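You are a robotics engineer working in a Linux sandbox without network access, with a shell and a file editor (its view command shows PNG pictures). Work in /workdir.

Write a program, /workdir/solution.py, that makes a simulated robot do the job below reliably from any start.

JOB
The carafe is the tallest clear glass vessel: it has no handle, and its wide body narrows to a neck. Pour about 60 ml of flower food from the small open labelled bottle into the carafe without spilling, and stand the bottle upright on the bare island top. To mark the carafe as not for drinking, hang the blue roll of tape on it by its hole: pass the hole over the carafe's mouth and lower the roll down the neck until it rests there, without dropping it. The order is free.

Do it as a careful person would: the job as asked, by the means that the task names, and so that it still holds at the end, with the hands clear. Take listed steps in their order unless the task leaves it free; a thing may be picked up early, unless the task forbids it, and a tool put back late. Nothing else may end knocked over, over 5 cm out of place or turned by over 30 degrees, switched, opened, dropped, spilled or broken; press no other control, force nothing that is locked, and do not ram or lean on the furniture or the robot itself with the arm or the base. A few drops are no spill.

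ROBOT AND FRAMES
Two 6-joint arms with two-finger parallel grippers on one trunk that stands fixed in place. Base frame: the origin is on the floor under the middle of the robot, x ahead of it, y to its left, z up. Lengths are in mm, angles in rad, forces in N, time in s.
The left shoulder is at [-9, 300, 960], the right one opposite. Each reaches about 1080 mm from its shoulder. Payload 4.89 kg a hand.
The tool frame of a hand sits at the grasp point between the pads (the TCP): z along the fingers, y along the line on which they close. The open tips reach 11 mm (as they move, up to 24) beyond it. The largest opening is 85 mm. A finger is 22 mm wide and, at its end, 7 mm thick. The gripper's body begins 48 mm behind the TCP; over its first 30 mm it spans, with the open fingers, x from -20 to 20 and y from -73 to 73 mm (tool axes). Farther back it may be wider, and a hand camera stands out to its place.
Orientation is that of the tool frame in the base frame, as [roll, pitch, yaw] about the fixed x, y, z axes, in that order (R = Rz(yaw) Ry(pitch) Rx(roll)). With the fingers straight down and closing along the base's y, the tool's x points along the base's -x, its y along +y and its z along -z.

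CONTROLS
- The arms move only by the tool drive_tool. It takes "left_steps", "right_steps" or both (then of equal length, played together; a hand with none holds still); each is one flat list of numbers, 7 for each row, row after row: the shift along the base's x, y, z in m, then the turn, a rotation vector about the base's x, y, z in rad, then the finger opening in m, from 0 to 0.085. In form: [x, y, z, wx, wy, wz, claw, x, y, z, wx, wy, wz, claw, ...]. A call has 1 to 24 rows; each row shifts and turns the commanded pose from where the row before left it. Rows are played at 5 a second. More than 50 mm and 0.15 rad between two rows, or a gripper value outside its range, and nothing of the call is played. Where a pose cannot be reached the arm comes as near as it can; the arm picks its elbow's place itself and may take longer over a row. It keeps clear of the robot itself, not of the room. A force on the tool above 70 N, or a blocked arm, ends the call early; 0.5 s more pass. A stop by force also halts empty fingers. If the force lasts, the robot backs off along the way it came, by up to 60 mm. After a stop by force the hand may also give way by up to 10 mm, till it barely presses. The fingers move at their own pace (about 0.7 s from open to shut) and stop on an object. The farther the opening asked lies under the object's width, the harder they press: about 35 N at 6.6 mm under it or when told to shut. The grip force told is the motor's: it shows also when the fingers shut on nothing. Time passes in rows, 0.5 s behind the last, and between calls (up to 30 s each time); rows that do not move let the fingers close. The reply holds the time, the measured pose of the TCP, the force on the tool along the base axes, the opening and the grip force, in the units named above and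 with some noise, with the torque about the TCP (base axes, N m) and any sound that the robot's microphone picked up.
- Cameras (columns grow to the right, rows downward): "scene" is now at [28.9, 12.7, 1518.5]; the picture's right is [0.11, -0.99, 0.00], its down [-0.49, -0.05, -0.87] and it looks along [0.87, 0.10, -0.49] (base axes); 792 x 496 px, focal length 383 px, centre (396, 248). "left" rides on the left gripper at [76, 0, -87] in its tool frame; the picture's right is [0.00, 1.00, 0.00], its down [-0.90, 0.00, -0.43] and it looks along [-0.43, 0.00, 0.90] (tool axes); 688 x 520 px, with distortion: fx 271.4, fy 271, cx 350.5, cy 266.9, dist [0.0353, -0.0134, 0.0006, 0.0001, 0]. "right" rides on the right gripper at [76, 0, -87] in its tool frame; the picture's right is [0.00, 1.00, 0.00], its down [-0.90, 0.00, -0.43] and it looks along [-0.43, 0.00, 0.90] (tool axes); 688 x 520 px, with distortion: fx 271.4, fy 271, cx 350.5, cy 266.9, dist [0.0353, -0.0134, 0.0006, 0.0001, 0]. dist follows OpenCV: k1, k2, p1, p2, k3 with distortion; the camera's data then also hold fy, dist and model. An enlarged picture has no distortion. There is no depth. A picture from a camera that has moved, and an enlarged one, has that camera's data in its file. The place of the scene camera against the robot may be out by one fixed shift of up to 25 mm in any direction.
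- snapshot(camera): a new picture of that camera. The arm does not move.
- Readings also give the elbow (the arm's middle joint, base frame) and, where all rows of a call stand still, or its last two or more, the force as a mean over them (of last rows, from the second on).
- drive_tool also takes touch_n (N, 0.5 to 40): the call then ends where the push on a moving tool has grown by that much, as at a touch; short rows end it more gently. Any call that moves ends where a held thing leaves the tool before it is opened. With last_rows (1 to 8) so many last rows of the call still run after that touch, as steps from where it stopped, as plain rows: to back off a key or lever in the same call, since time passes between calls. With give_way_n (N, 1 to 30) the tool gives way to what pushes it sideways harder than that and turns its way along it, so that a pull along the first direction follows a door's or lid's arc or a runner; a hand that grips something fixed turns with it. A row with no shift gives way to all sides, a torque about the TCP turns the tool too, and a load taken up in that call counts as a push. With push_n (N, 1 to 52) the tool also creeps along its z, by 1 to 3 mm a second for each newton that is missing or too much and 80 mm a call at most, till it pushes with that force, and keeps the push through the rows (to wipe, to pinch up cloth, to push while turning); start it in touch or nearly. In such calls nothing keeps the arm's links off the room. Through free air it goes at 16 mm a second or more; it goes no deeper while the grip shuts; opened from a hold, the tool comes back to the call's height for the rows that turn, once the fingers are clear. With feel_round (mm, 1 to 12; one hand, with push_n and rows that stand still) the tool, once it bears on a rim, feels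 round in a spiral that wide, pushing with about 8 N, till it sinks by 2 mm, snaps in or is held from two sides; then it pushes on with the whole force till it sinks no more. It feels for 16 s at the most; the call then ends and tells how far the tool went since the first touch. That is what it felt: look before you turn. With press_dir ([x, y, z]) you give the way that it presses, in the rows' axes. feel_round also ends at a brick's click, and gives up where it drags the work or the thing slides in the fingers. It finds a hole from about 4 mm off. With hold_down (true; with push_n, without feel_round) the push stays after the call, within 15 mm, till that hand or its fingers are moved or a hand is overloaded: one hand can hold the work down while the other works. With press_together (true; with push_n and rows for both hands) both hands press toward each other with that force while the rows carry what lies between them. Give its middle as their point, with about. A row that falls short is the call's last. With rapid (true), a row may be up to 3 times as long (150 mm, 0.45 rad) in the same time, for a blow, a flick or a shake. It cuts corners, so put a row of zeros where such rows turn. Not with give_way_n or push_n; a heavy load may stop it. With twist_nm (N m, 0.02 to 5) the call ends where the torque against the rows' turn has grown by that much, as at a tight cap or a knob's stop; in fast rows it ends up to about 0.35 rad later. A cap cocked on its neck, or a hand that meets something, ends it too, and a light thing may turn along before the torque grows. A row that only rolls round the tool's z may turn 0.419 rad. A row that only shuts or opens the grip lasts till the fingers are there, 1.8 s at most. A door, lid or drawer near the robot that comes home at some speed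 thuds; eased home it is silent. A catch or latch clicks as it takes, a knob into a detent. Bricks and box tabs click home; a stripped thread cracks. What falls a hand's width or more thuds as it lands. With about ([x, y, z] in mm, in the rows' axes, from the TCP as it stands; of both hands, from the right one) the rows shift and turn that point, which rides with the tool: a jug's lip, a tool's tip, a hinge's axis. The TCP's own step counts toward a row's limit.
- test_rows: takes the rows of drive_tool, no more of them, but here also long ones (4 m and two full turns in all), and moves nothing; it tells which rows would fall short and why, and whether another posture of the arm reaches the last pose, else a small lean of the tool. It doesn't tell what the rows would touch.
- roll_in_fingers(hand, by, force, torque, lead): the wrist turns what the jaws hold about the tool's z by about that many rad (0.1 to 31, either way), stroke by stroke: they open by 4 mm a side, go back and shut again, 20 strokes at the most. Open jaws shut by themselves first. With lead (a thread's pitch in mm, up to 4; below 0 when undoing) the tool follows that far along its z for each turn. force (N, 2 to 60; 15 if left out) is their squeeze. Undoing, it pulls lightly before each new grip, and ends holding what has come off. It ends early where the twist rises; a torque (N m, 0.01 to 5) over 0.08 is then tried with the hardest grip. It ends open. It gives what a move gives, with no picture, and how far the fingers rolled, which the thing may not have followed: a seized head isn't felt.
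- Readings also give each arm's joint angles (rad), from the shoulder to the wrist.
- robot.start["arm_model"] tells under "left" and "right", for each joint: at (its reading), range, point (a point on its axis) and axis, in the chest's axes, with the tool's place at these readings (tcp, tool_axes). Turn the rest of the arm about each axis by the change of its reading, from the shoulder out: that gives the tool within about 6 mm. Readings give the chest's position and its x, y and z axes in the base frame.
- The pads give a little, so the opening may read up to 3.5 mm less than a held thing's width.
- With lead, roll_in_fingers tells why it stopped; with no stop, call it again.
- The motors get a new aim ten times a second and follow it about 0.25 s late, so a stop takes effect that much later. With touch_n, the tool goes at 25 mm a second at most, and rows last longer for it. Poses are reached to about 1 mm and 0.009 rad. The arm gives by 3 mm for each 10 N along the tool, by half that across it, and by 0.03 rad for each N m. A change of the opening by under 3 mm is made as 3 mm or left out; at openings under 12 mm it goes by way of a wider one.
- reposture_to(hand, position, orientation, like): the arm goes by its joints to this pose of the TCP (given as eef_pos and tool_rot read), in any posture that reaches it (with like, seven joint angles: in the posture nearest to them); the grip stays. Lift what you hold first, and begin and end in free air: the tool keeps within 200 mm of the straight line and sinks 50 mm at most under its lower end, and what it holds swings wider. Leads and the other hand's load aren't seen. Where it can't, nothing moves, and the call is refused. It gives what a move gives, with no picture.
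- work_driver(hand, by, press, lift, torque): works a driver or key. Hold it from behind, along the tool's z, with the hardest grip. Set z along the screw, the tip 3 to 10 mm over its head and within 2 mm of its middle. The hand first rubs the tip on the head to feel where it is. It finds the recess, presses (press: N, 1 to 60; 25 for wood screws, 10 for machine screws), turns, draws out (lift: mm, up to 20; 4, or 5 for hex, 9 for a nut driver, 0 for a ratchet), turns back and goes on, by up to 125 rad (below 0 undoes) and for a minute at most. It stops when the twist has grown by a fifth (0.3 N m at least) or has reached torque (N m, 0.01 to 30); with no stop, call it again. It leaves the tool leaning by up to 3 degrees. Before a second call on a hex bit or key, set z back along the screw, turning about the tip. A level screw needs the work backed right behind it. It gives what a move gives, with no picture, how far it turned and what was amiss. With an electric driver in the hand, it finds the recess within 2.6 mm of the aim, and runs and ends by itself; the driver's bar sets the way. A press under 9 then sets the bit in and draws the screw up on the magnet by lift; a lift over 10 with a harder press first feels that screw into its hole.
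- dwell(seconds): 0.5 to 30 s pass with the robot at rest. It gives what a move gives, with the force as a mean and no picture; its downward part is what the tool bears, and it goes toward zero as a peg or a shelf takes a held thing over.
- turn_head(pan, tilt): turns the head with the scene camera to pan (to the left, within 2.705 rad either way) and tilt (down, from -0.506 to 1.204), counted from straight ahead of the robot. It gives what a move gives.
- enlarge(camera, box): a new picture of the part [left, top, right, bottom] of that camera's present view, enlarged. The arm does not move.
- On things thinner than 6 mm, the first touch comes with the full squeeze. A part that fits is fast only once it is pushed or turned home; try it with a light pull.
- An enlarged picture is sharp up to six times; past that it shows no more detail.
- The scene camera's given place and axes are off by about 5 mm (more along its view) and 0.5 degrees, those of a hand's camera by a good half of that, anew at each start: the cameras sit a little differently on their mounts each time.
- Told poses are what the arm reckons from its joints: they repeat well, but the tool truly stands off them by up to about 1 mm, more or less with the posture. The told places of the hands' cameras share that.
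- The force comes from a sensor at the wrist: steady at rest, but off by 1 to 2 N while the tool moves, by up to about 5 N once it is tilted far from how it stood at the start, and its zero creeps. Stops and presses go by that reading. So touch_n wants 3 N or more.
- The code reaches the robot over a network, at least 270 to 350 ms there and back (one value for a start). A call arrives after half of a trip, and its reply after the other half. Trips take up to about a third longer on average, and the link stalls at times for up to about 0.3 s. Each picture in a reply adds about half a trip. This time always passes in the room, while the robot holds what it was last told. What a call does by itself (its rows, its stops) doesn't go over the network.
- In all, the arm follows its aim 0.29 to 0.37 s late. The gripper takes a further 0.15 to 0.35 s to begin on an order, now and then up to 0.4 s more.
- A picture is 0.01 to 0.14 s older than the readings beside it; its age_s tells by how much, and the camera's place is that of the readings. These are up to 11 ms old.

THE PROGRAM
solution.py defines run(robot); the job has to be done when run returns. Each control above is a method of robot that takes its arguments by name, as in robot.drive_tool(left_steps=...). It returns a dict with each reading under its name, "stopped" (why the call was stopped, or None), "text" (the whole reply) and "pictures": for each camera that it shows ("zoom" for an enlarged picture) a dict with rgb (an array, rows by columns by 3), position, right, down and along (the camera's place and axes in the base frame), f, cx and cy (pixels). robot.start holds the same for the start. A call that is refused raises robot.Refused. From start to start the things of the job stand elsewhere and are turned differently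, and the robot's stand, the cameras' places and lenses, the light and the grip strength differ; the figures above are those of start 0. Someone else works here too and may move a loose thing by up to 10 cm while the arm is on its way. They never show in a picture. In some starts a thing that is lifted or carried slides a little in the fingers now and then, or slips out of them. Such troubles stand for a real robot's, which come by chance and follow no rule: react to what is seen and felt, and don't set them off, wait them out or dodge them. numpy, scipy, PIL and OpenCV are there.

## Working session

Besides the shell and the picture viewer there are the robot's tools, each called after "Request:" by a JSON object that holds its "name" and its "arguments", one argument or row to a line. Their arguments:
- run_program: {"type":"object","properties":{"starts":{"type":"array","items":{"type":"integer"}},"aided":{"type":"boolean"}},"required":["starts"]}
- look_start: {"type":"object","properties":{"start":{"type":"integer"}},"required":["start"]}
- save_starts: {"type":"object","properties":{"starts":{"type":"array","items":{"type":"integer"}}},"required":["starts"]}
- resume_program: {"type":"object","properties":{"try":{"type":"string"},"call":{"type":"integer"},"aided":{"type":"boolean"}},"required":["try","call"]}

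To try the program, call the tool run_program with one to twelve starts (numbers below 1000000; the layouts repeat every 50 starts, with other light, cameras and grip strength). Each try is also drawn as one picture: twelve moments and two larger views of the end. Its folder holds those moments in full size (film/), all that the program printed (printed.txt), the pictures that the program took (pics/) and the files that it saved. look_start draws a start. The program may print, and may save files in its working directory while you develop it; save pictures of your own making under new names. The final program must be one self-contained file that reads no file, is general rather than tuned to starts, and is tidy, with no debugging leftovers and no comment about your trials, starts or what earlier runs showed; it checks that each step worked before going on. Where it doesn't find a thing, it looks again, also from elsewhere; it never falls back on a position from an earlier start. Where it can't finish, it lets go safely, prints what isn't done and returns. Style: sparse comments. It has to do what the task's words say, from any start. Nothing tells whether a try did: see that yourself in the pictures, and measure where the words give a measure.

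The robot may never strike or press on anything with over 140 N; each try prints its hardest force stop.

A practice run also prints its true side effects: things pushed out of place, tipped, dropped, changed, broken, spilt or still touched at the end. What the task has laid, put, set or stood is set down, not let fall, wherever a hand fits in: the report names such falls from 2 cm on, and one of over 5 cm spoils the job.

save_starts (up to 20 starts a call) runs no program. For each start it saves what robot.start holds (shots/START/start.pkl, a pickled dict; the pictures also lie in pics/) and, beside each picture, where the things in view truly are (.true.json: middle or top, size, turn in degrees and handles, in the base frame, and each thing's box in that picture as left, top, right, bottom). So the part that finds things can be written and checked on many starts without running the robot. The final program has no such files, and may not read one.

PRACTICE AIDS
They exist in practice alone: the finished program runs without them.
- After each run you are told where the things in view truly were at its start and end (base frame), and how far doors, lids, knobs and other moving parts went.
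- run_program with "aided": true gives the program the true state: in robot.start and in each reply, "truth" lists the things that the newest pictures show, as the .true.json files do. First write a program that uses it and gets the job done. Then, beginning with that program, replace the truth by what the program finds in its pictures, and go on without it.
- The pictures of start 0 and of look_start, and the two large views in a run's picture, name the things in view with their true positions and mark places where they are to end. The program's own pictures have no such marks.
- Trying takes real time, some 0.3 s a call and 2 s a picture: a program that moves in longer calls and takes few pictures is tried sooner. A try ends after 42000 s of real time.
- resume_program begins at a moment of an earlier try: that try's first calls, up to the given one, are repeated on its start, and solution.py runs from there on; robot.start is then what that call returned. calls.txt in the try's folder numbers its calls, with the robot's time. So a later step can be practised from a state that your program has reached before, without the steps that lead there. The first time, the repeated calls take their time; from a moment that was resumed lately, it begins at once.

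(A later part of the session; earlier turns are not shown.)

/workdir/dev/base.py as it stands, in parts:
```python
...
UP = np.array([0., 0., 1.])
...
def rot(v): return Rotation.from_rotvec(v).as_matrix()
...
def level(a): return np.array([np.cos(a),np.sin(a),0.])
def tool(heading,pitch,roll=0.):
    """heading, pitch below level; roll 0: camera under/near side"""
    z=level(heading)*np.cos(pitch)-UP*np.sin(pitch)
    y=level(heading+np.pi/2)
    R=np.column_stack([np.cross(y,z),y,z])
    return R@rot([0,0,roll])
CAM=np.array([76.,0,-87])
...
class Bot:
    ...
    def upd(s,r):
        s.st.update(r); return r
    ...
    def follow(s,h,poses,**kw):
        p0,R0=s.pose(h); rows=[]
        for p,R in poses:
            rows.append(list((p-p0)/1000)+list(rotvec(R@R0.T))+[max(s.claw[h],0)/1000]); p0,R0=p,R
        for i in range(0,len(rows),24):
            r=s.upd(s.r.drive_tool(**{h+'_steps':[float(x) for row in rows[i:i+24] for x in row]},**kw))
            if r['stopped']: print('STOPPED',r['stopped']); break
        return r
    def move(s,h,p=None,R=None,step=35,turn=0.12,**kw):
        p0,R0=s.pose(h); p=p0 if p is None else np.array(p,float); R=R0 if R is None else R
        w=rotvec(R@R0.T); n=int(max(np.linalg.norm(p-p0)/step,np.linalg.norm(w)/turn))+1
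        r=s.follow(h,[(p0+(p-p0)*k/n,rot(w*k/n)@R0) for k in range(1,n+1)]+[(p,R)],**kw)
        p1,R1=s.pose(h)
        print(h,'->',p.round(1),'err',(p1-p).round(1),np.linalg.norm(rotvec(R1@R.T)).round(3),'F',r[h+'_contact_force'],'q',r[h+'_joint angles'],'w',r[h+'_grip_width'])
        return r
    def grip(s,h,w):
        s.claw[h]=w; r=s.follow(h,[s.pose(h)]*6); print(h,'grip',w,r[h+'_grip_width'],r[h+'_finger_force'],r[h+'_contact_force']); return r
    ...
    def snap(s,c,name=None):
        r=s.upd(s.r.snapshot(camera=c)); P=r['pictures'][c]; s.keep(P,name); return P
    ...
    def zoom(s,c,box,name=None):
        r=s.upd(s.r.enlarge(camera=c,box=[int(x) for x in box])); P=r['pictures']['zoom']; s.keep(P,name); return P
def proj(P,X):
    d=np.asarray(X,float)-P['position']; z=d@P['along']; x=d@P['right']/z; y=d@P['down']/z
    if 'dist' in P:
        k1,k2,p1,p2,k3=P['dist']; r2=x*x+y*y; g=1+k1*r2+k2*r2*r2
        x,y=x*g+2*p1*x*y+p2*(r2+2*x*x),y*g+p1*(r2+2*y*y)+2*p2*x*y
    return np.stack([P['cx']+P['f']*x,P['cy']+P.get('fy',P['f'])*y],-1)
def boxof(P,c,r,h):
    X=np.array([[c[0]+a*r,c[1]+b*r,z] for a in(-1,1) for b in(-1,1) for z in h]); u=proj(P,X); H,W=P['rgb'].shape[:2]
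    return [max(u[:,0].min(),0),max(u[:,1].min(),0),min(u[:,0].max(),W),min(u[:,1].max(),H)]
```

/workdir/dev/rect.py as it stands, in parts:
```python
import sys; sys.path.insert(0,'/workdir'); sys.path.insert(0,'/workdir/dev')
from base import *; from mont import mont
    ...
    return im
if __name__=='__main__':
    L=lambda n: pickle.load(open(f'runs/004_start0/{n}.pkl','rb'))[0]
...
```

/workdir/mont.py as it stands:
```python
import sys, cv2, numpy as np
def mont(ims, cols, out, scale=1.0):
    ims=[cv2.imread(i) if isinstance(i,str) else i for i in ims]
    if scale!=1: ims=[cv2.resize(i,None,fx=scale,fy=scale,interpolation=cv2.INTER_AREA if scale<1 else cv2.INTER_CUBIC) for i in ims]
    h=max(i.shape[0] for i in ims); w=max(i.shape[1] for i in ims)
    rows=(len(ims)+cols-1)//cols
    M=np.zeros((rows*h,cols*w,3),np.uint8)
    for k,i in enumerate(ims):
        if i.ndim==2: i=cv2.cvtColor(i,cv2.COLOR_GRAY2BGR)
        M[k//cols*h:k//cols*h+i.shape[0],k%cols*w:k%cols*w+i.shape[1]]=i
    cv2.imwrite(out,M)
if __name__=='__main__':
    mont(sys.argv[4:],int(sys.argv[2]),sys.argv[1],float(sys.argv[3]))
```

```bash
cd /workdir; D=runs/005_start0; cut -c1-230 $D/printed.txt | head -60;  python3 mont.py v/a.png 4 0.55 $D/my_{pre,at,held,lift,p60,p84,lift2,l60,sz72,sz76,sz80,sz84}.png; python3 mont.py v/b.png 4 0.55 $D/my_lz{60,70,72,74,76,78,80,82,84,end}.png $D/my_szend.png $D/my_s60.png
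```

```text
left -> [ 380.  330. 1360.] err [-0.4  0.  -0.1] 0.002 F [0.3, -0.4, -0.4] q [-0.141, -0.267, 0.0, 1.204, 0.937, 1.569, -0.141] w 85.1
left -> [ 420.  200. 1200.] err [ 0.3  0.  -0.2] 0.005 F [5.9, 0.0, 1.0] q [-0.136, -0.721, 0.0, 2.325, 2.417, 0.99, -0.483] w 85.1
left -> [618.  -62.  962.4] err [-0.3  0.1 -0.5] 0.003 F [5.8, -0.4, 1.0] q [0.503, 0.543, 0.0, 1.918, 3.416, 1.491, -0.054] w 85.1
right -> [ 500. -350. 1200.] err [-0.6  0.1  0.4] 0.001 F [-2.0, 1.3, -0.3] q [-0.368, -0.609, 0.0, 2.302, 2.599, 1.192, -0.281] w 85.1
right -> [ 685.3 -372.  1028.1] err [-0.1 -0.   0.4] 0.001 F [-2.0, 1.6, 0.1] q [-0.251, 0.197, 0.0, 2.204, 3.33, 1.285, -0.206] w 85.1
right -> [ 775. -363.  965.] err [ 0.3 -0.2  0. ] 0.002 F [-2.1, 1.1, 0.2] q [-0.19, 0.497, 0.0, 1.984, 3.421, 1.335, -0.168] w 85.1
empty [-2.11, 0.93, 0.41] [-0.14, -0.1, -0.15]
right grip 0 52.7 33.8 [-0.8, 1.2, 3.8]
right -> [ 775. -363.  995.] err [ 0.4  0.2 -0.7] 0.001 F [-1.3, 1.2, -2.9] q [-0.188, 0.44, 0.0, 1.97, 3.349, 1.335, -0.168] w 52.7
lifted 30.2 [-1.54, 1.29, -2.9] [-0.17, -0.18, -0.24]
lifted 33.1 [-1.54, 1.29, -2.92] [-0.14, -0.18, -0.21]
lifted 36.0 [-1.54, 1.29, -2.89] [-0.12, -0.22, -0.18]
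lifted 38.9 [-1.53, 1.32, -2.87] [-0.14, -0.15, -0.19]
right -> [ 726.3 -259.3 1115. ] err [ 0.1  0.4 -0.4] 0.006 F [-1.8, 0.7, -2.7] q [0.012, 0.188, 0.0, 1.936, 3.079, 1.494, -0.054] w 52.7
up 44.3 [-1.85, 0.54, -2.69] [-0.11, -0.16, -0.14]
66 53.9 ['clock: 53.9', 'left_eef_pos: [618.3, -61.5, 962.3]'] []
66 58.3 [-2.35, 1.03, -2.34] [-0.07, 0.0, -0.04] 65.67388226018605
70 60.6 ['clock: 60.6', 'left_eef_pos: [618.3, -61.5, 962.3]'] []
70 65.1 [-1.94, 1.46, -2.83] [-0.09, -0.02, -0.01] 70.16293393852887
72 67.4 ['clock: 67.4', 'left_eef_pos: [618.3, -61.5, 962.3]'] []
72 71.8 [-2.19, 1.94, -2.19] [-0.02, 0.06, -0.09] 72.0306032861313
74 74.2 ['clock: 74.2', 'left_eef_pos: [618.3, -61.5, 962.3]'] []
74 78.5 [-2.32, 1.88, -2.56] [-0.09, 0.0, -0.09] 74.06139585102852
76 80.9 ['clock: 80.9', 'left_eef_pos: [618.3, -61.5, 962.3]'] []
76 85.3 [-1.59, 1.7, -2.68] [-0.07, 0.01, -0.12] 75.95190673724788
78 87.7 ['clock: 87.7', 'left_eef_pos: [618.3, -61.5, 962.3]'] []
78 92.1 [-2.25, 1.08, -2.24] [-0.03, 0.1, 0.05] 77.91197176623534
80 94.5 ['clock: 94.5', 'left_eef_pos: [618.3, -61.5, 962.3]'] []
80 98.8 [-1.8, 1.64, -2.62] [-0.07, 0.04, -0.1] 80.00153090528461
82 101.2 ['clock: 101.2', 'left_eef_pos: [618.3, -61.5, 962.3]'] []
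82 105.6 [-1.9, 1.71, -1.99] [-0.01, 0.14, -0.08] 81.97772577812333
84 108.0 ['clock: 108.0', 'left_eef_pos: [618.3, -61.5, 962.3]'] []
84 112.4 [-2.33, 1.44, -2.38] [-0.06, 0.03, 0.03] 84.10930645476779
clock: 112.4
left_eef_pos: [618.3, -61.5, 962.3]
left_tool_rot: [-3.138, 0.958, 2.543]
left_contact_force: [5.9, -0.2, 0.9]
left_mean force: [5.9, -0.01, 1.04]
left_torque: [0.1, 0.66, -0.32]
left_grip_width: 85.1
left_finger_force: 0.1
left_joint angles: [0.501, 0.541, 0.0, 1.918, 3.416, 1.489, -0.056]
left_elbow: [248.9, 309.0, 1323.8]
right_eef_pos: [722.5, -220.3, 1182.1]
right_tool_rot: [-1.633, 0.082, -2.082]
right_contact_force: [-2.4, 1.1, -2.6]
right_mean force: [-2.33, 1.44, -2.38]
right_torque: [-0.06, 0.03, 0.03]
right_grip_width: 52.7
right_finger_force: 33.6
right_joint angles: [0.367, 0.515, 0.0, 1.691, 3.679, 2.44, -1.414]
right_elbow: [253.1, -338.1, 1330.1]
chest position: [0.0, -0.0, 960.0]
chest axes: [[1.0, 0.0, -0.0001], [0.0, 1.0, 0.0], [0.0001, 0.0, 1.0]]
head pan, tilt: [0.11, 0.513] [{'name': 'bottle of flower food', 'centre': [722.0, -211.0, 1182.0], 'size': [56.0, 56.0, 148.0], 'yaw': 180.0, 'tilt': 84, 'foot_top_z': [1135.0, 1229.0]}, {'name': 'carafe', 'centre': [713.0, -127.
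up 123.8 [-1.98, 1.17, -2.36] [-0.13, -0.1, -0.18]
right -> [ 775. -363.  995.] err [-0.1 -0.3  0.3] 0.003 F [-2.2, 2.1, -1.5] q [-0.192, 0.438, 0.0, 1.97, 3.348, 1.332, -0.171] w 52.7
lifted 129.8 [-2.27, 2.03, -1.61] [-0.2, -0.09, -0.28]
STOPPED stopped in row 13 (right hand): the force on the tool changed by as much as was asked; the commanded pose now lies on the row's line, as far along as the tool got
right -> [ 775. -363.  960.] err [ 0.5 -0.4  5.5] 0.008 F [-1.6, 1.2, -0.2] q [-0.192, 0.501, 0.0, 1.986, 3.433, 1.33, -0.169] w 52.7
```

View /workdir/v/a.png

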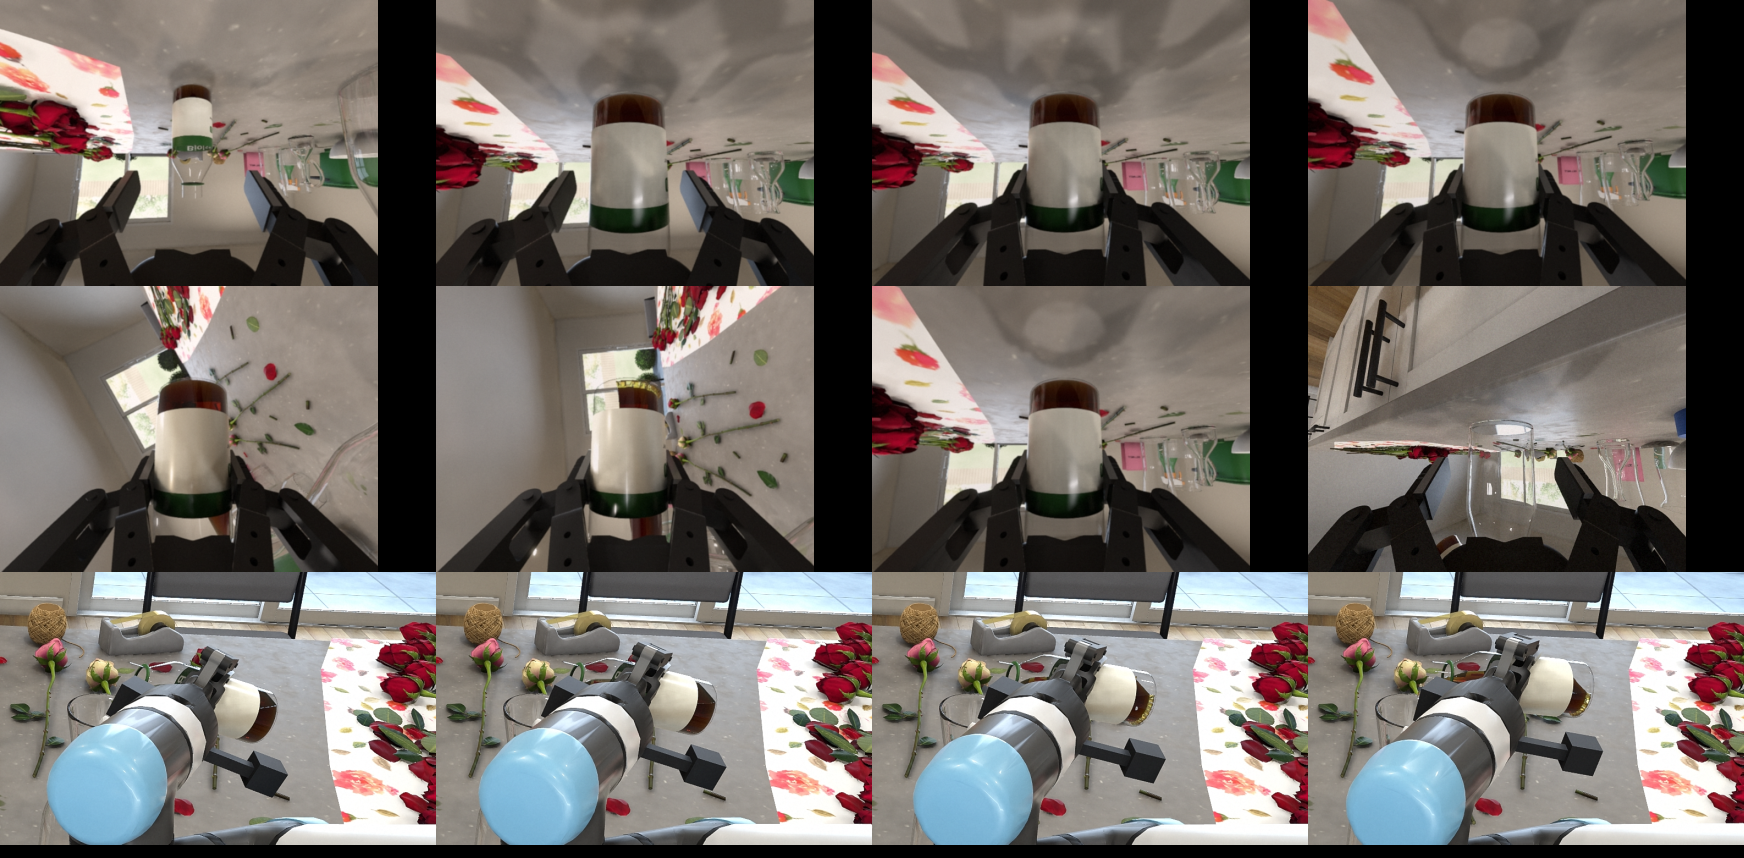

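View /workdir/v/b.png

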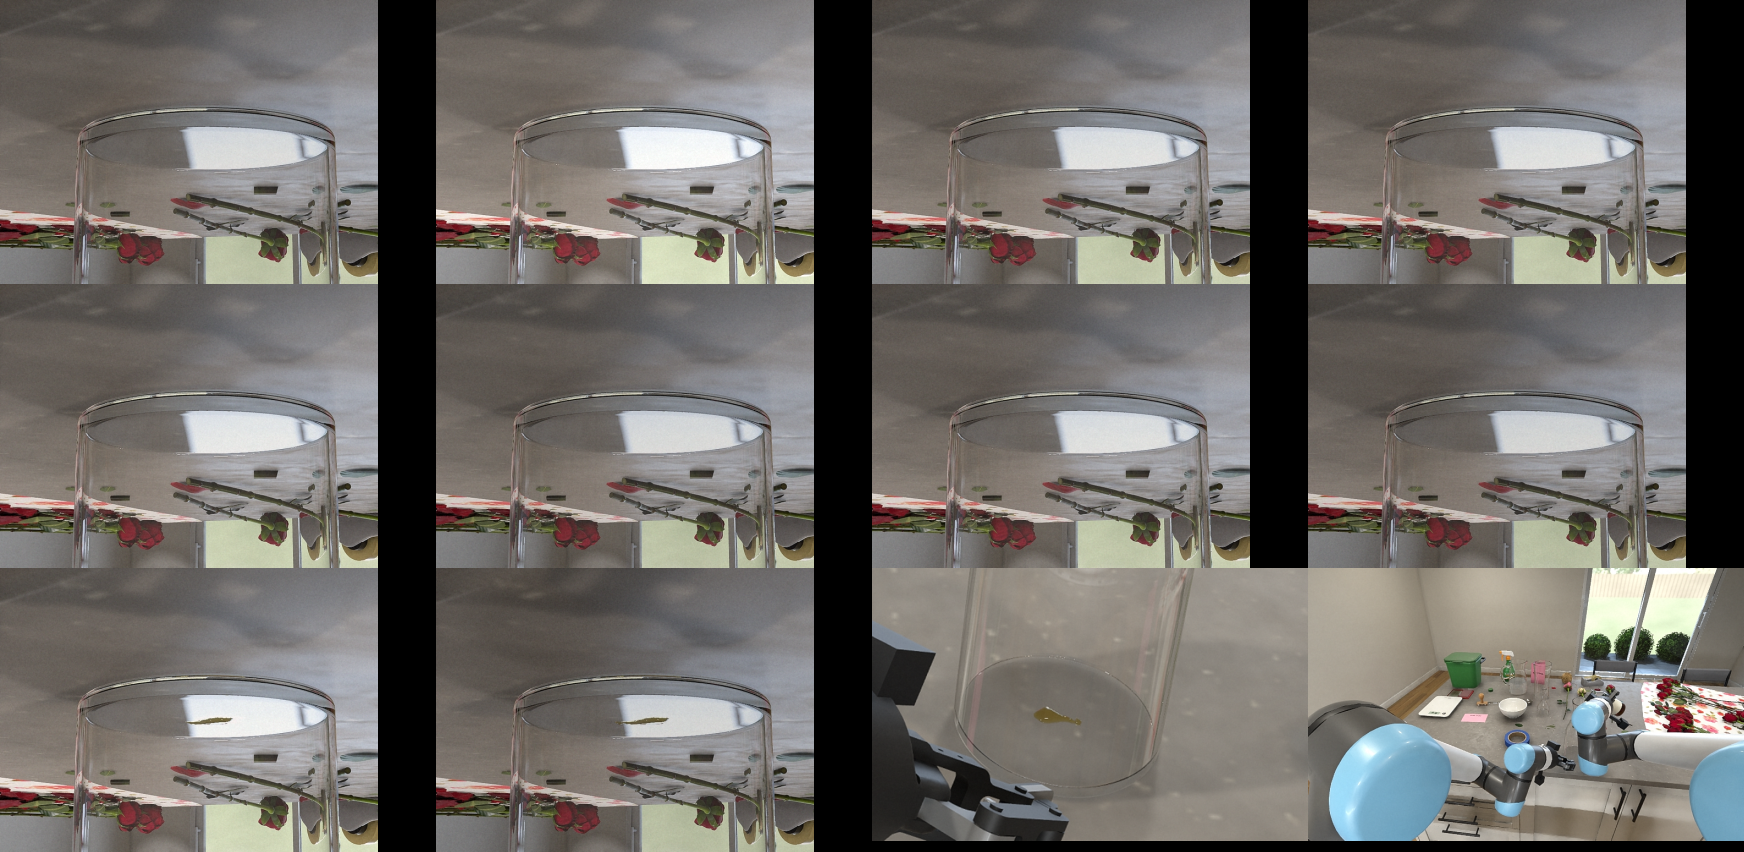

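```bash
cd /workdir; sed -n 50,66p runs/005_start0/calls.txt; cat > dev/e3.py <<'E'
def run(robot):
    b=Bot(robot); b.claw['right']=0
    C=np.array([713,-127,900.]);B=np.array([775,-363,900.])
    def cam(h,pos,R): b.move(h,np.array(pos)-R@CAM,R)
    RL=tool(-0.6,np.radians(35))
    R=tool(0.1,np.radians(35)); g=B+[0,0,65]
    d=level(0.1+np.pi/2); ax=np.cross(UP,d)
    def pose(th,lip):
        Q=rot(ax*np.radians(th)); return lip-Q@(148*UP+13*d)+Q@(g-B),Q@R
    lip=C+[0,0,278]-10*d
    P=b.snap('left'); box=boxof(P,C,52,[900,925])
    S=b.snap('scene')
    th0=82
    for th in (84,85,86,87,88,89,90,91,92):
        r=b.follow('right',[pose(t,lip) for t in np.linspace(th0,th,3)[1:]]); th0=th
        b.zoom('left',box,f'la{th}')
        r=b.upd(robot.dwell(seconds=3)); print(th,r['clock'],r['right_mean force'],r['right_torque'],np.degrees(np.arccos((b.pose('right')[1]@R.T)[2,2])))
        b.zoom('left',box,f'lb{th}')
        r=b.upd(robot.dwell(seconds=3)); print(th,r['clock'],r['right_mean force'])
        b.zoom('left',box,f'lc{th}')
        b.snap('right',f'r{th}')
    b.follow('right',[pose(t,lip) for t in np.linspace(th0,60,8)[1:]])
    b.follow('right',[pose(th,lip+(1-th/60)*(-110*d+20*UP)) for th in np.linspace(60,0,20)])
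    b.zoom('left',box,f'lzend')
    b.move('right',g+[0,0,30],R,step=25)
    b.move('right',g-[0,0,5],R,step=3,touch_n=4)
    b.grip('right',85); b.move('right',g-110*R[:,2],R)
    b.move('right',[450,-500,1200],R)
    b.zoom('scene',boxof(S,C,60,[900,950]),f'szend')
    b.zoom('scene',boxof(S,B,30,[900,1050]),f'szbot')
E
cat dev/base.py dev/e3.py > solution.py
```

```text
50 94.5 s drive_tool
51 94.8 s enlarge
52 98.8 s dwell
53 99.2 s enlarge
54 101.2 s drive_tool
55 101.5 s enlarge
56 105.6 s dwell
57 105.9 s enlarge
58 108.0 s drive_tool
59 108.3 s enlarge
60 112.4 s dwell
61 112.8 s enlarge
62 113.4 s snapshot
63 116.0 s drive_tool
64 121.0 s drive_tool
65 123.8 s dwell
66 124.2 s enlarge
```

Request:
{"name": "resume_program", "arguments": {
  "try": "runs/005_start0",
  "call": 56,
  "aided": true
}}

```text
start 0: the program ran to its end; ended at 232 s after 75 calls; force stops 0; side effects: none; picture: runs/006_start0/film.png
truly, at the start (base frame, mm): bottle of flower food middle [775.0, -363.0, 974.0], turned 138.0 degrees; carafe middle [713.0, -127.0, 1025.0], turned -1.0 degrees; island top top [1060.0, 150.0, 900.0], turned -90.0 degrees; masking tape middle [763.0, 125.0, 912.0], turned 167.0 degrees
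truly, at the end (base frame, mm): bottle of flower food middle [776.0, -362.0, 974.0], turned 139.0 degrees; carafe middle [713.0, -127.0, 1025.0], turned -1.0 degrees; island top top [1060.0, 150.0, 900.0], turned -90.0 degrees; masking tape middle [763.0, 125.0, 912.0], turned 167.0 degrees; rose leaf middle [921.0, -141.0, 901.0], turned -27.0 degrees; rose leaf middle [890.0, 136.0, 901.0], turned 76.0 degrees; rose petal middle [918.0, -284.0, 903.0], turned 19.0 degrees; bud vase middle [1020.0, 20.0, 975.0], turned -90.0 degrees; rose leaf middle [895.0, -384.0, 902.0], turned -61.0 degrees; petal bowl middle [980.0, 180.0, 934.0], turned -90.0 degrees
84 112.5 [-2.34, 1.77, -2.78] [-0.08, 0.05, 0.01] 83.97364003440713
84 116.9 [-2.36, 1.76, -2.73]
85 123.9 [-1.53, 1.52, -2.92] [-0.1, 0.01, -0.06] 85.16466332760466
85 128.3 [-1.52, 1.49, -2.93]
86 135.3 [-1.62, 1.88, -1.94] [-0.01, 0.11, -0.07] 86.14015112434255
86 139.7 [-1.59, 1.88, -1.93]
87 146.6 [-1.89, 1.41, -2.76] [-0.08, 0.05, -0.01] 86.92858662323441
87 151.0 [-1.91, 1.41, -2.73]
88 158.0 [-2.33, 1.31, -1.99] [0.0, 0.2, 0.01] 87.96098483776687
88 162.4 [-2.33, 1.32, -2.02]
89 169.3 [-2.12, 1.07, -2.01] [-0.03, 0.13, 0.02] 88.91374392204935
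89 173.7 [-2.12, 1.05, -2.06]
90 180.6 [-1.95, 1.73, -2.93] [-0.11, -0.04, -0.03] 89.89943869833259
90 185.0 [-1.93, 1.74, -2.89]
91 191.9 [-1.84, 2.18, -2.76] [-0.11, 0.01, -0.15] 90.97900651813646
91 196.4 [-1.85, 2.17, -2.71]
92 203.3 [-2.33, 1.88, -2.8] [-0.12, -0.01, -0.08] 92.1570823233123
92 207.7 [-2.3, 1.85, -2.82]
right -> [ 775. -363.  995.] err [-1.   0.3 -0.5] 0.005 F [-1.8, 1.0, -1.6] q [-0.188, 0.44, 0.0, 1.976, 3.356, 1.335, -0.166] w 52.7
STOPPED stopped in row 13 (right hand): the force on the tool changed by as much as was asked; the commanded pose now lies on the row's line, as far along as the tool got
right -> [ 775. -363.  960.] err [1.  0.5 5.4] 0.003 F [-0.7, 1.3, 0.6] q [-0.188, 0.499, 0.0, 1.984, 3.428, 1.337, -0.168] w 52.7
right grip 85 84.8 0.0 [-1.7, 1.3, -0.3]
right -> [ 685.3 -372.  1028.1] err [ 0.1 -0.1  0. ] 0.003 F [-1.5, 1.0, -0.1] q [-0.251, 0.201, 0.0, 2.206, 3.341, 1.285, -0.206] w 84.8
right -> [ 450. -500. 1200.] err [0.4 0.4 0.4] 0.001 F [-1.0, 0.7, -0.7] q [-1.14, -0.815, 0.0, 2.269, 1.888, 0.684, -1.031] w 84.8
```

```bash
cd /workdir; D=runs/006_start0; python3 mont.py v/b.png 4 0.62 $D/my_l{a85,c85,a86,c86,c87,a88,b88,c88,c89,c90,c91,c92}.png;  python3 mont.py v/a.png 2 0.9 $D/my_{szend,szbot,lzend,r88}.png
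```

```text
(no output)
```

View /workdir/v/b.png

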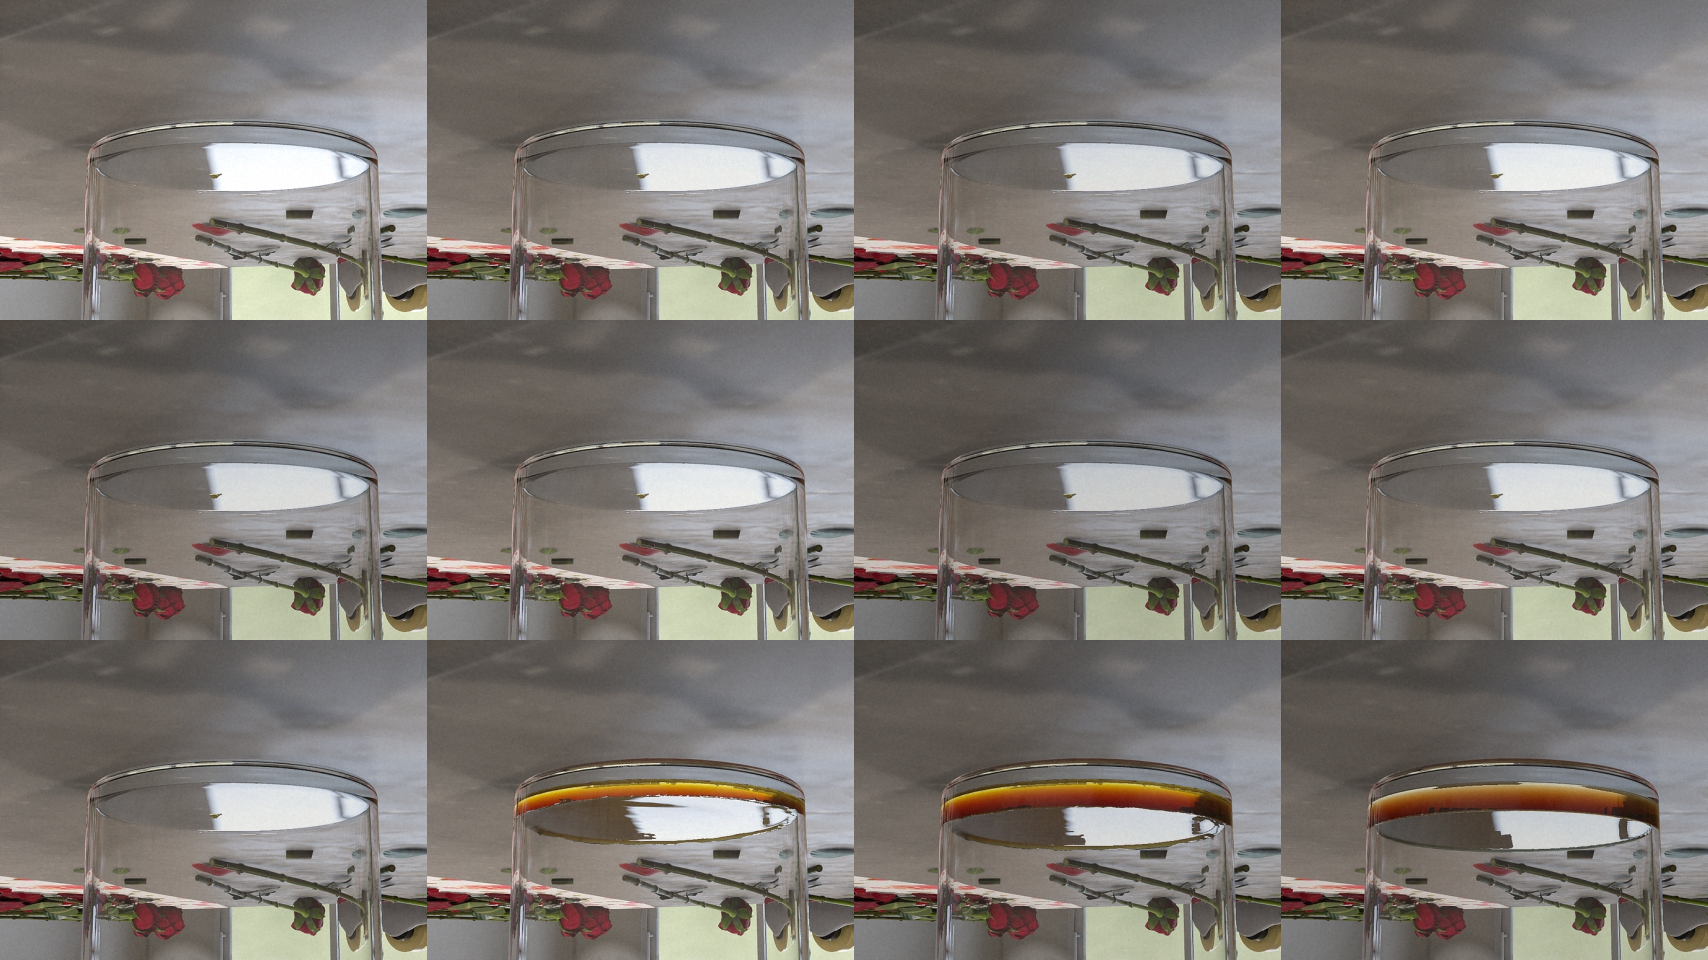

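View /workdir/v/a.png

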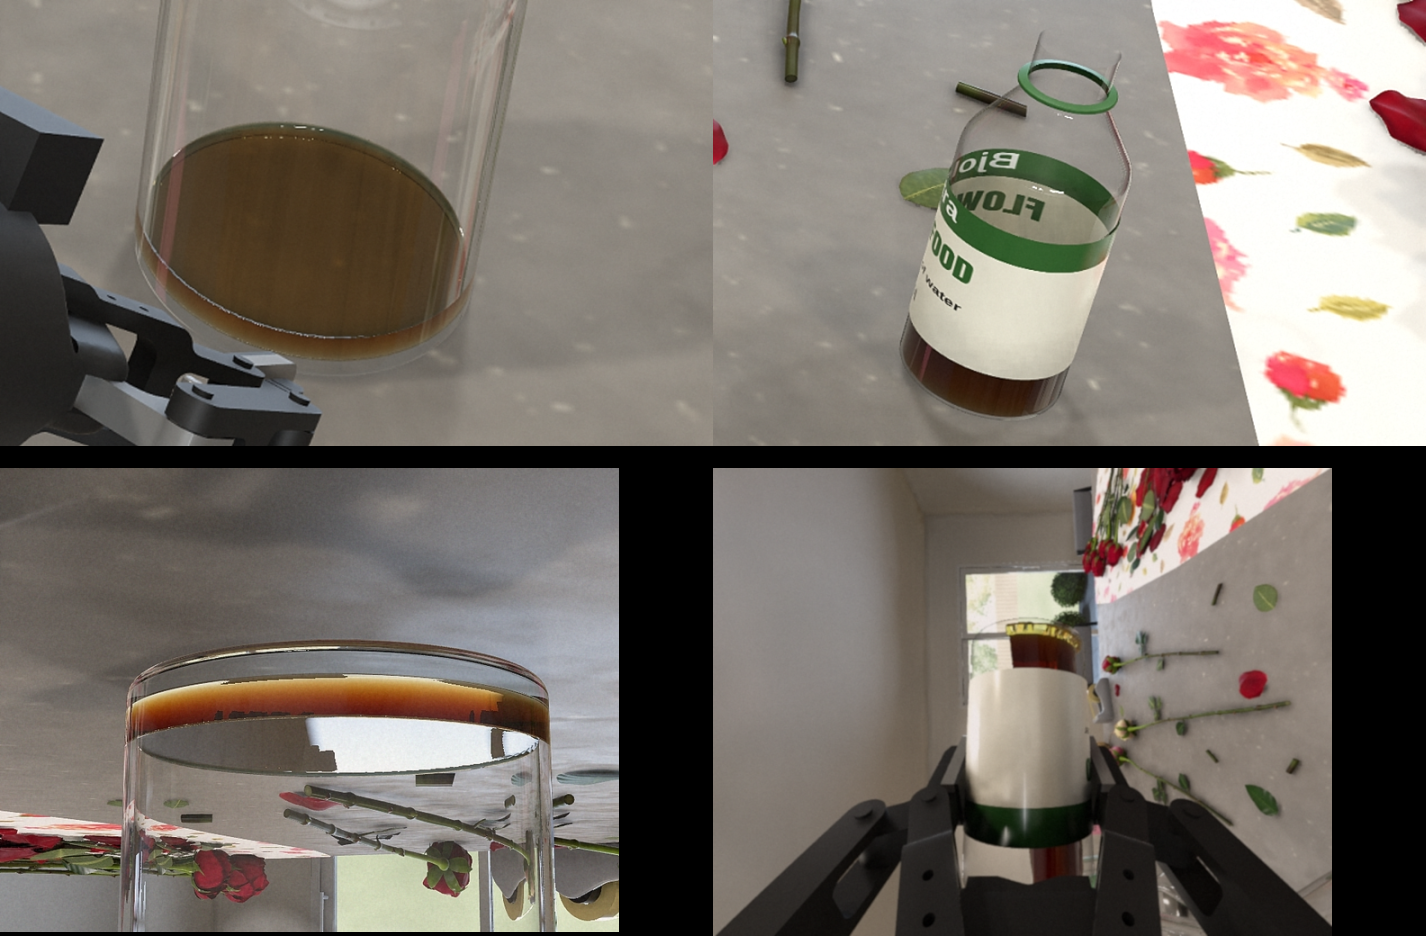

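```bash
cd /workdir; cat > dev/r2.py <<'E'
import sys; sys.path.insert(0,'/workdir'); sys.path.insert(0,'/workdir/dev')
from base import *; from mont import mont
def unwrap(P,c,r,zz,k=10,half=60,back=False,lab=''):
    a0=np.arctan2(*(P['position'][:2]-c[:2])[::-1])+(np.pi if back else 0)
    a=a0+np.radians(np.linspace(-half,half,420)); z=np.arange(zz[1]*k,zz[0]*k,-1)/k
    X=np.r_[c[:2],900]+r*np.stack([np.cos(a),np.sin(a),0*a],-1)[None]+z[:,None,None]*UP
    u=proj(P,X).astype(np.float32)-0.5
    im=cv2.remap(P['rgb'][...,::-1].copy(),u[...,0],u[...,1],cv2.INTER_CUBIC)
    for zv in range(zz[0],zz[1]+1):
        y=int((zz[1]-zv)*k); cv2.line(im,(205,y),(215 if zv%5==0 else 208,y),(0,255,255))
        if zv%5==0: cv2.putText(im,str(zv),(0,y+4),0,.4,(0,255,255))
    cv2.putText(im,lab,(330,14),0,.5,(0,255,0))
    return im
if __name__=='__main__':
    L=lambda n,r='006': pickle.load(open(f'runs/{r}_start0/{n}.pkl','rb'))[0]
    C=np.array([713,-127.]);B=np.array([775,-363.])
    ims=[unwrap(L(n),C,47,(-3,22),lab=n) for n in 'lc89 la90 lb90 lc90 la91 lb91 lc91 la92 lb92 lc92 lzend szend'.split()]
    mont(ims,4,'v/a.png')
    mont([cv2.imread(f'runs/006_start0/my_r{t}.png')[140:480,260:460] for t in (84,86,88,89,90,91,92)],7,'v/b.png',1.25)
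E
python3 dev/r2.py
```

```text
(no output)
```

View /workdir/v/a.png

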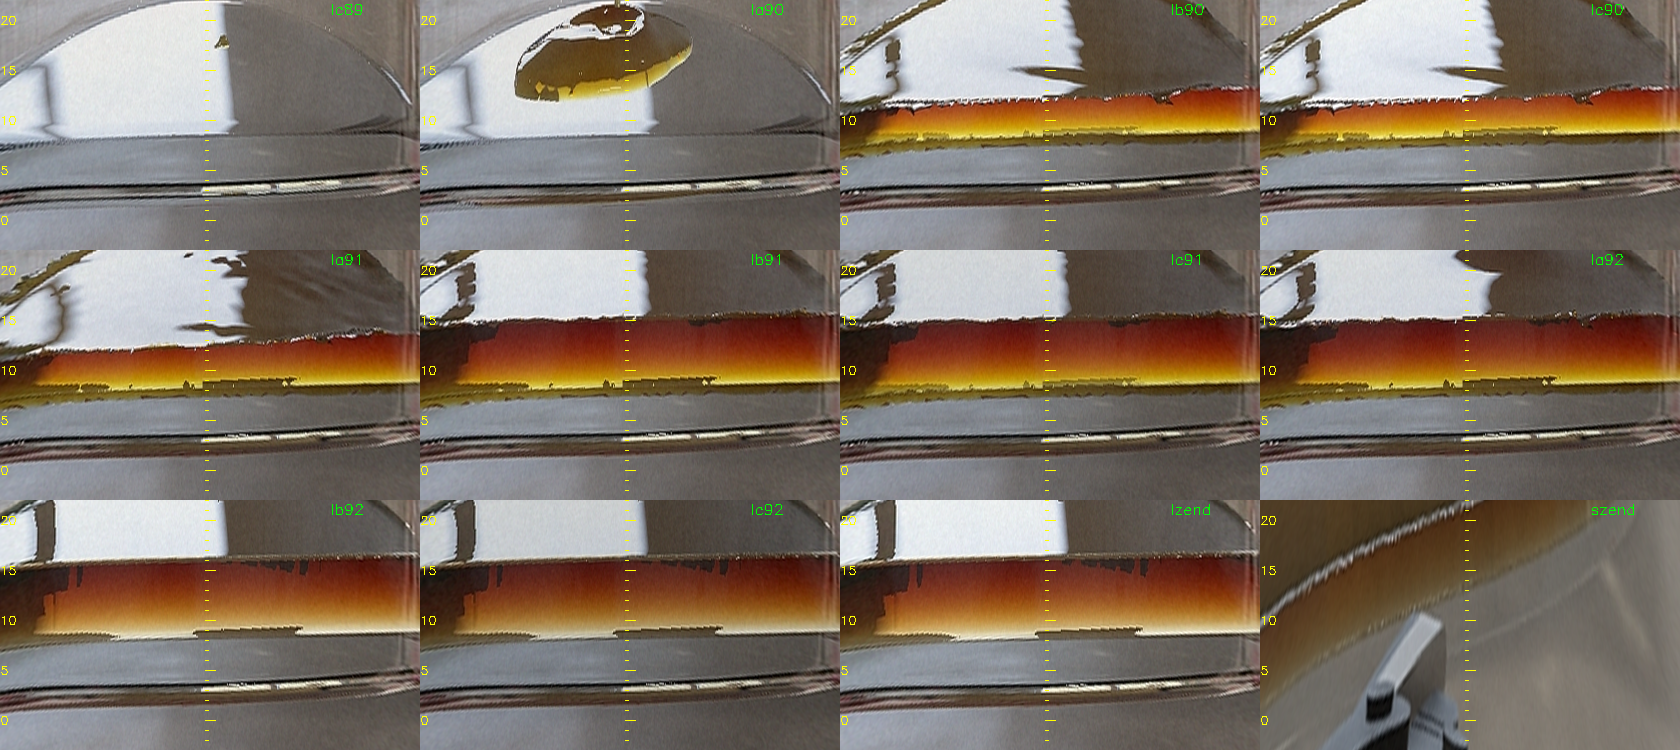

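View /workdir/v/b.png

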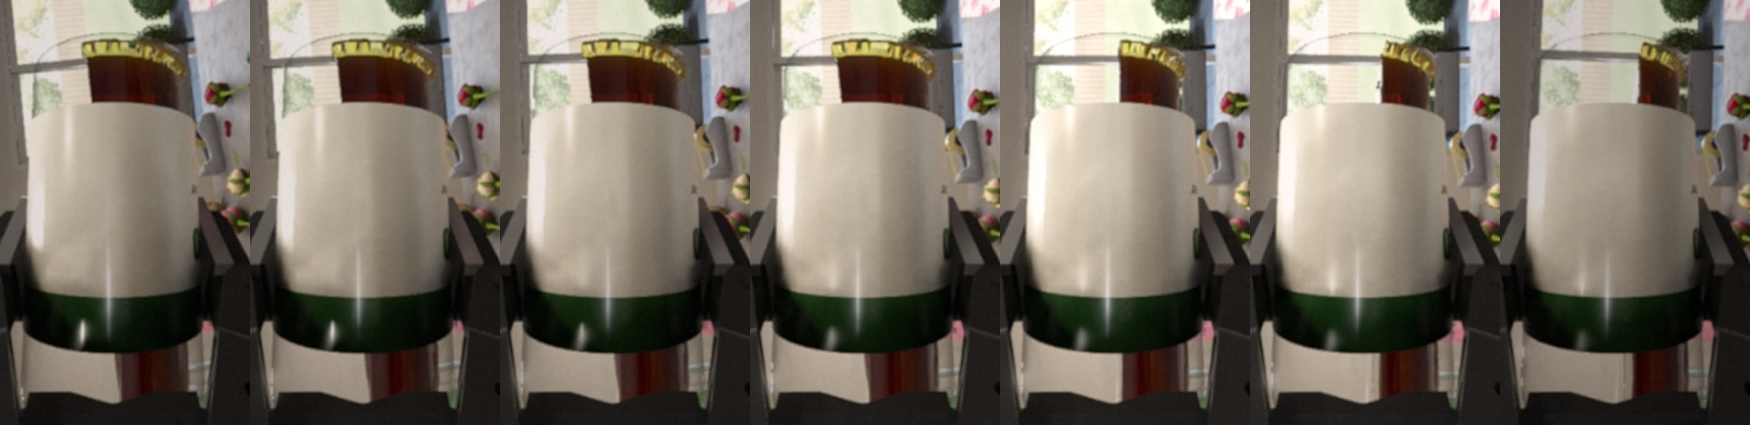

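```bash
cd /workdir; sed -n 20,30p runs/005_start0/calls.txt; cat > dev/e4.py <<'E'
def run(robot):
    b=Bot(robot); b.claw['right']=0
    C=np.array([713,-127,900.]);B=np.array([775,-363,900.])
    def cam(h,pos,R): b.move(h,np.array(pos)-R@CAM,R)
    RL=tool(-0.6,np.radians(35))
    cam('left',C-330*level(-.6)+[0,0,50],RL)
    cam('left',C-330*level(-.6)+[0,0,16],RL)
    R=tool(0.1,np.radians(35)); g=B+[0,0,65]
    d=level(0.1+np.pi/2); ax=np.cross(UP,d)
    def pose(th,lip):
        Q=rot(ax*np.radians(th)); return lip-Q@(148*UP+13*d)+Q@(g-B),Q@R
    lip=C+[0,0,278]-10*d
    P=b.snap('left'); box=boxof(P,C,52,[900,925])
    b.zoom('left',box,f'l0')
    b.follow('right',[pose(t,lip) for t in np.linspace(60,70,5)[1:]])
    for th in (82,84,86,87,88,89,90,91,92,93):
        r=b.follow('right',[pose(t,lip) for t in list(np.linspace(70,th,8)[1:])+[th]*10+list(np.linspace(th,70,6)[1:])])
        print(th,r['clock'])
        b.zoom('left',box,f'la{th}')
        r=b.upd(robot.dwell(seconds=3))
        b.zoom('left',box,f'lb{th}')
        b.snap('right',f'r{th}')
    b.follow('right',[pose(t,lip) for t in np.linspace(70,60,4)[1:]])
    b.follow('right',[pose(th,lip+(1-th/60)*(-110*d+20*UP)) for th in np.linspace(60,0,20)])
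    b.zoom('left',box,f'lzend')
    b.move('right',g+[0,0,30],R,step=25)
    b.move('right',g-[0,0,5],R,step=3,touch_n=4)
    b.grip('right',85); b.move('right',g-110*R[:,2],R)
    P=b.snap('right'); b.zoom('right',boxof(P,B,30,[900,1000]),'botend')
    b.move('right',g+[-30,0,170],tool(0.1,np.radians(70)))
    P=b.snap('right'); b.zoom('right',boxof(P,B,30,[900,1050]),'botend2')
    b.zoom('left',box,f'lzend2')
E
cat dev/base.py dev/e4.py > solution.py
```

```text
20 49.3 s drive_tool
21 49.7 s snapshot
22 50.2 s snapshot
23 50.8 s snapshot
24 51.3 s enlarge
25 51.9 s enlarge
26 53.9 s drive_tool
27 54.2 s enlarge
28 58.3 s dwell
29 58.6 s enlarge
30 60.6 s drive_tool
```

Request:
{"name": "resume_program", "arguments": {
  "try": "runs/005_start0",
  "call": 21,
  "aided": true
}}

```text
start 0: the program ran to its end; ended at 189 s after 68 calls; force stops 0; side effects: none; picture: runs/007_start0/film.png
truly, at the start (base frame, mm): bottle of flower food middle [775.0, -363.0, 974.0], turned 138.0 degrees; carafe middle [713.0, -127.0, 1025.0], turned -1.0 degrees; island top top [1060.0, 150.0, 900.0], turned -90.0 degrees; masking tape middle [763.0, 125.0, 912.0], turned 167.0 degrees
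truly, at the end (base frame, mm): bottle of flower food middle [775.0, -363.0, 974.0], turned 139.0 degrees; carafe middle [713.0, -127.0, 1025.0], turned -1.0 degrees; island top top [1060.0, 150.0, 900.0], turned -90.0 degrees; masking tape middle [763.0, 125.0, 912.0], turned 167.0 degrees; rose leaf middle [895.0, -384.0, 902.0], turned -61.0 degrees; rose petal middle [918.0, -284.0, 903.0], turned 19.0 degrees; stem offcut middle [880.0, -187.0, 903.0], turned 59.0 degrees; stem offcut middle [962.0, -422.0, 903.0], turned -124.0 degrees; short rose middle [818.0, -673.0, 932.0], turned -130.0 degrees; rose leaf middle [921.0, -141.0, 901.0], turned -27.0 degrees; rose middle [770.0, -766.0, 926.0], turned -106.0 degrees; rose leaf middle [890.0, 136.0, 901.0], turned 76.0 degrees; stem offcut middle [994.0, -183.0, 903.0], turned -38.0 degrees; rose middle [826.0, -781.0, 942.0], turned -130.0 degrees; rose middle [791.0, -766.0, 925.0], turned -119.0 degrees; rose petal middle [962.0, -604.0, 902.0], turned -4.0 degrees
truly, parts that move: left vase cupboard door turns from 0 (shut) to 108 (open) degrees: 0 at the start, 0 to 0 on the way, 0 at the end
left -> [535.4  -5.5 962.4] err [-0.1 -0.2 -0.5] 0.008 F [6.1, -0.5, 1.0] q [0.483, 0.387, 0.0, 2.21, 3.555, 1.482, -0.061] w 85.1
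left -> [535.4  -5.5 928.4] err [-0.5 -0.2  0.6] 0.003 F [6.5, -0.5, 1.3] q [0.48, 0.471, 0.0, 2.22, 3.651, 1.471, -0.068] w 85.1
82 61.4
84 72.3
86 83.2
87 94.2
88 105.1
89 116.0
90 126.9
91 137.8
92 148.8
93 159.8
right -> [ 775. -363.  995.] err [ 0.  -0.3 -0.2] 0.004 F [-2.2, 1.1, -1.3] q [-0.188, 0.44, 0.0, 1.972, 3.353, 1.34, -0.169] w 52.7
STOPPED stopped in row 13 (right hand): the force on the tool changed by as much as was asked; the commanded pose now lies on the row's line, as far along as the tool got
right -> [ 775. -363.  960.] err [ 0.  -0.6  5.1] 0.006 F [-1.6, 0.6, 0.4] q [-0.192, 0.497, 0.0, 1.986, 3.423, 1.33, -0.176] w 52.7
right grip 85 84.8 0.1 [-1.8, 0.8, -0.2]
right -> [ 685.3 -372.  1028.1] err [-0.1  0.1  0.1] 0.007 F [-1.1, 1.0, -0.4] q [-0.253, 0.199, 0.0, 2.206, 3.334, 1.279, -0.213] w 84.8
right -> [ 745. -363. 1135.] err [0.5 0.3 0.2] 0.009 F [-1.3, 0.5, -0.7] q [-0.14, 0.251, 0.0, 1.428, 2.019, 1.494, -0.22] w 84.8
```

```bash
cd /workdir; D=$(ls -d runs/* | tail -1); python3 - <<E
import cv2
from mont import mont
mont([cv2.imread('$D/my_'+n+'.png')[170:370] for n in 'l0 lb82 la84 lb84 la86 lb86 lb87 lb88 lb89 la90 lb90 lb91 lb92 lb93 lzend2'.split()],3,'v/a.png',0.85)
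E
```

```text
(no output)
```

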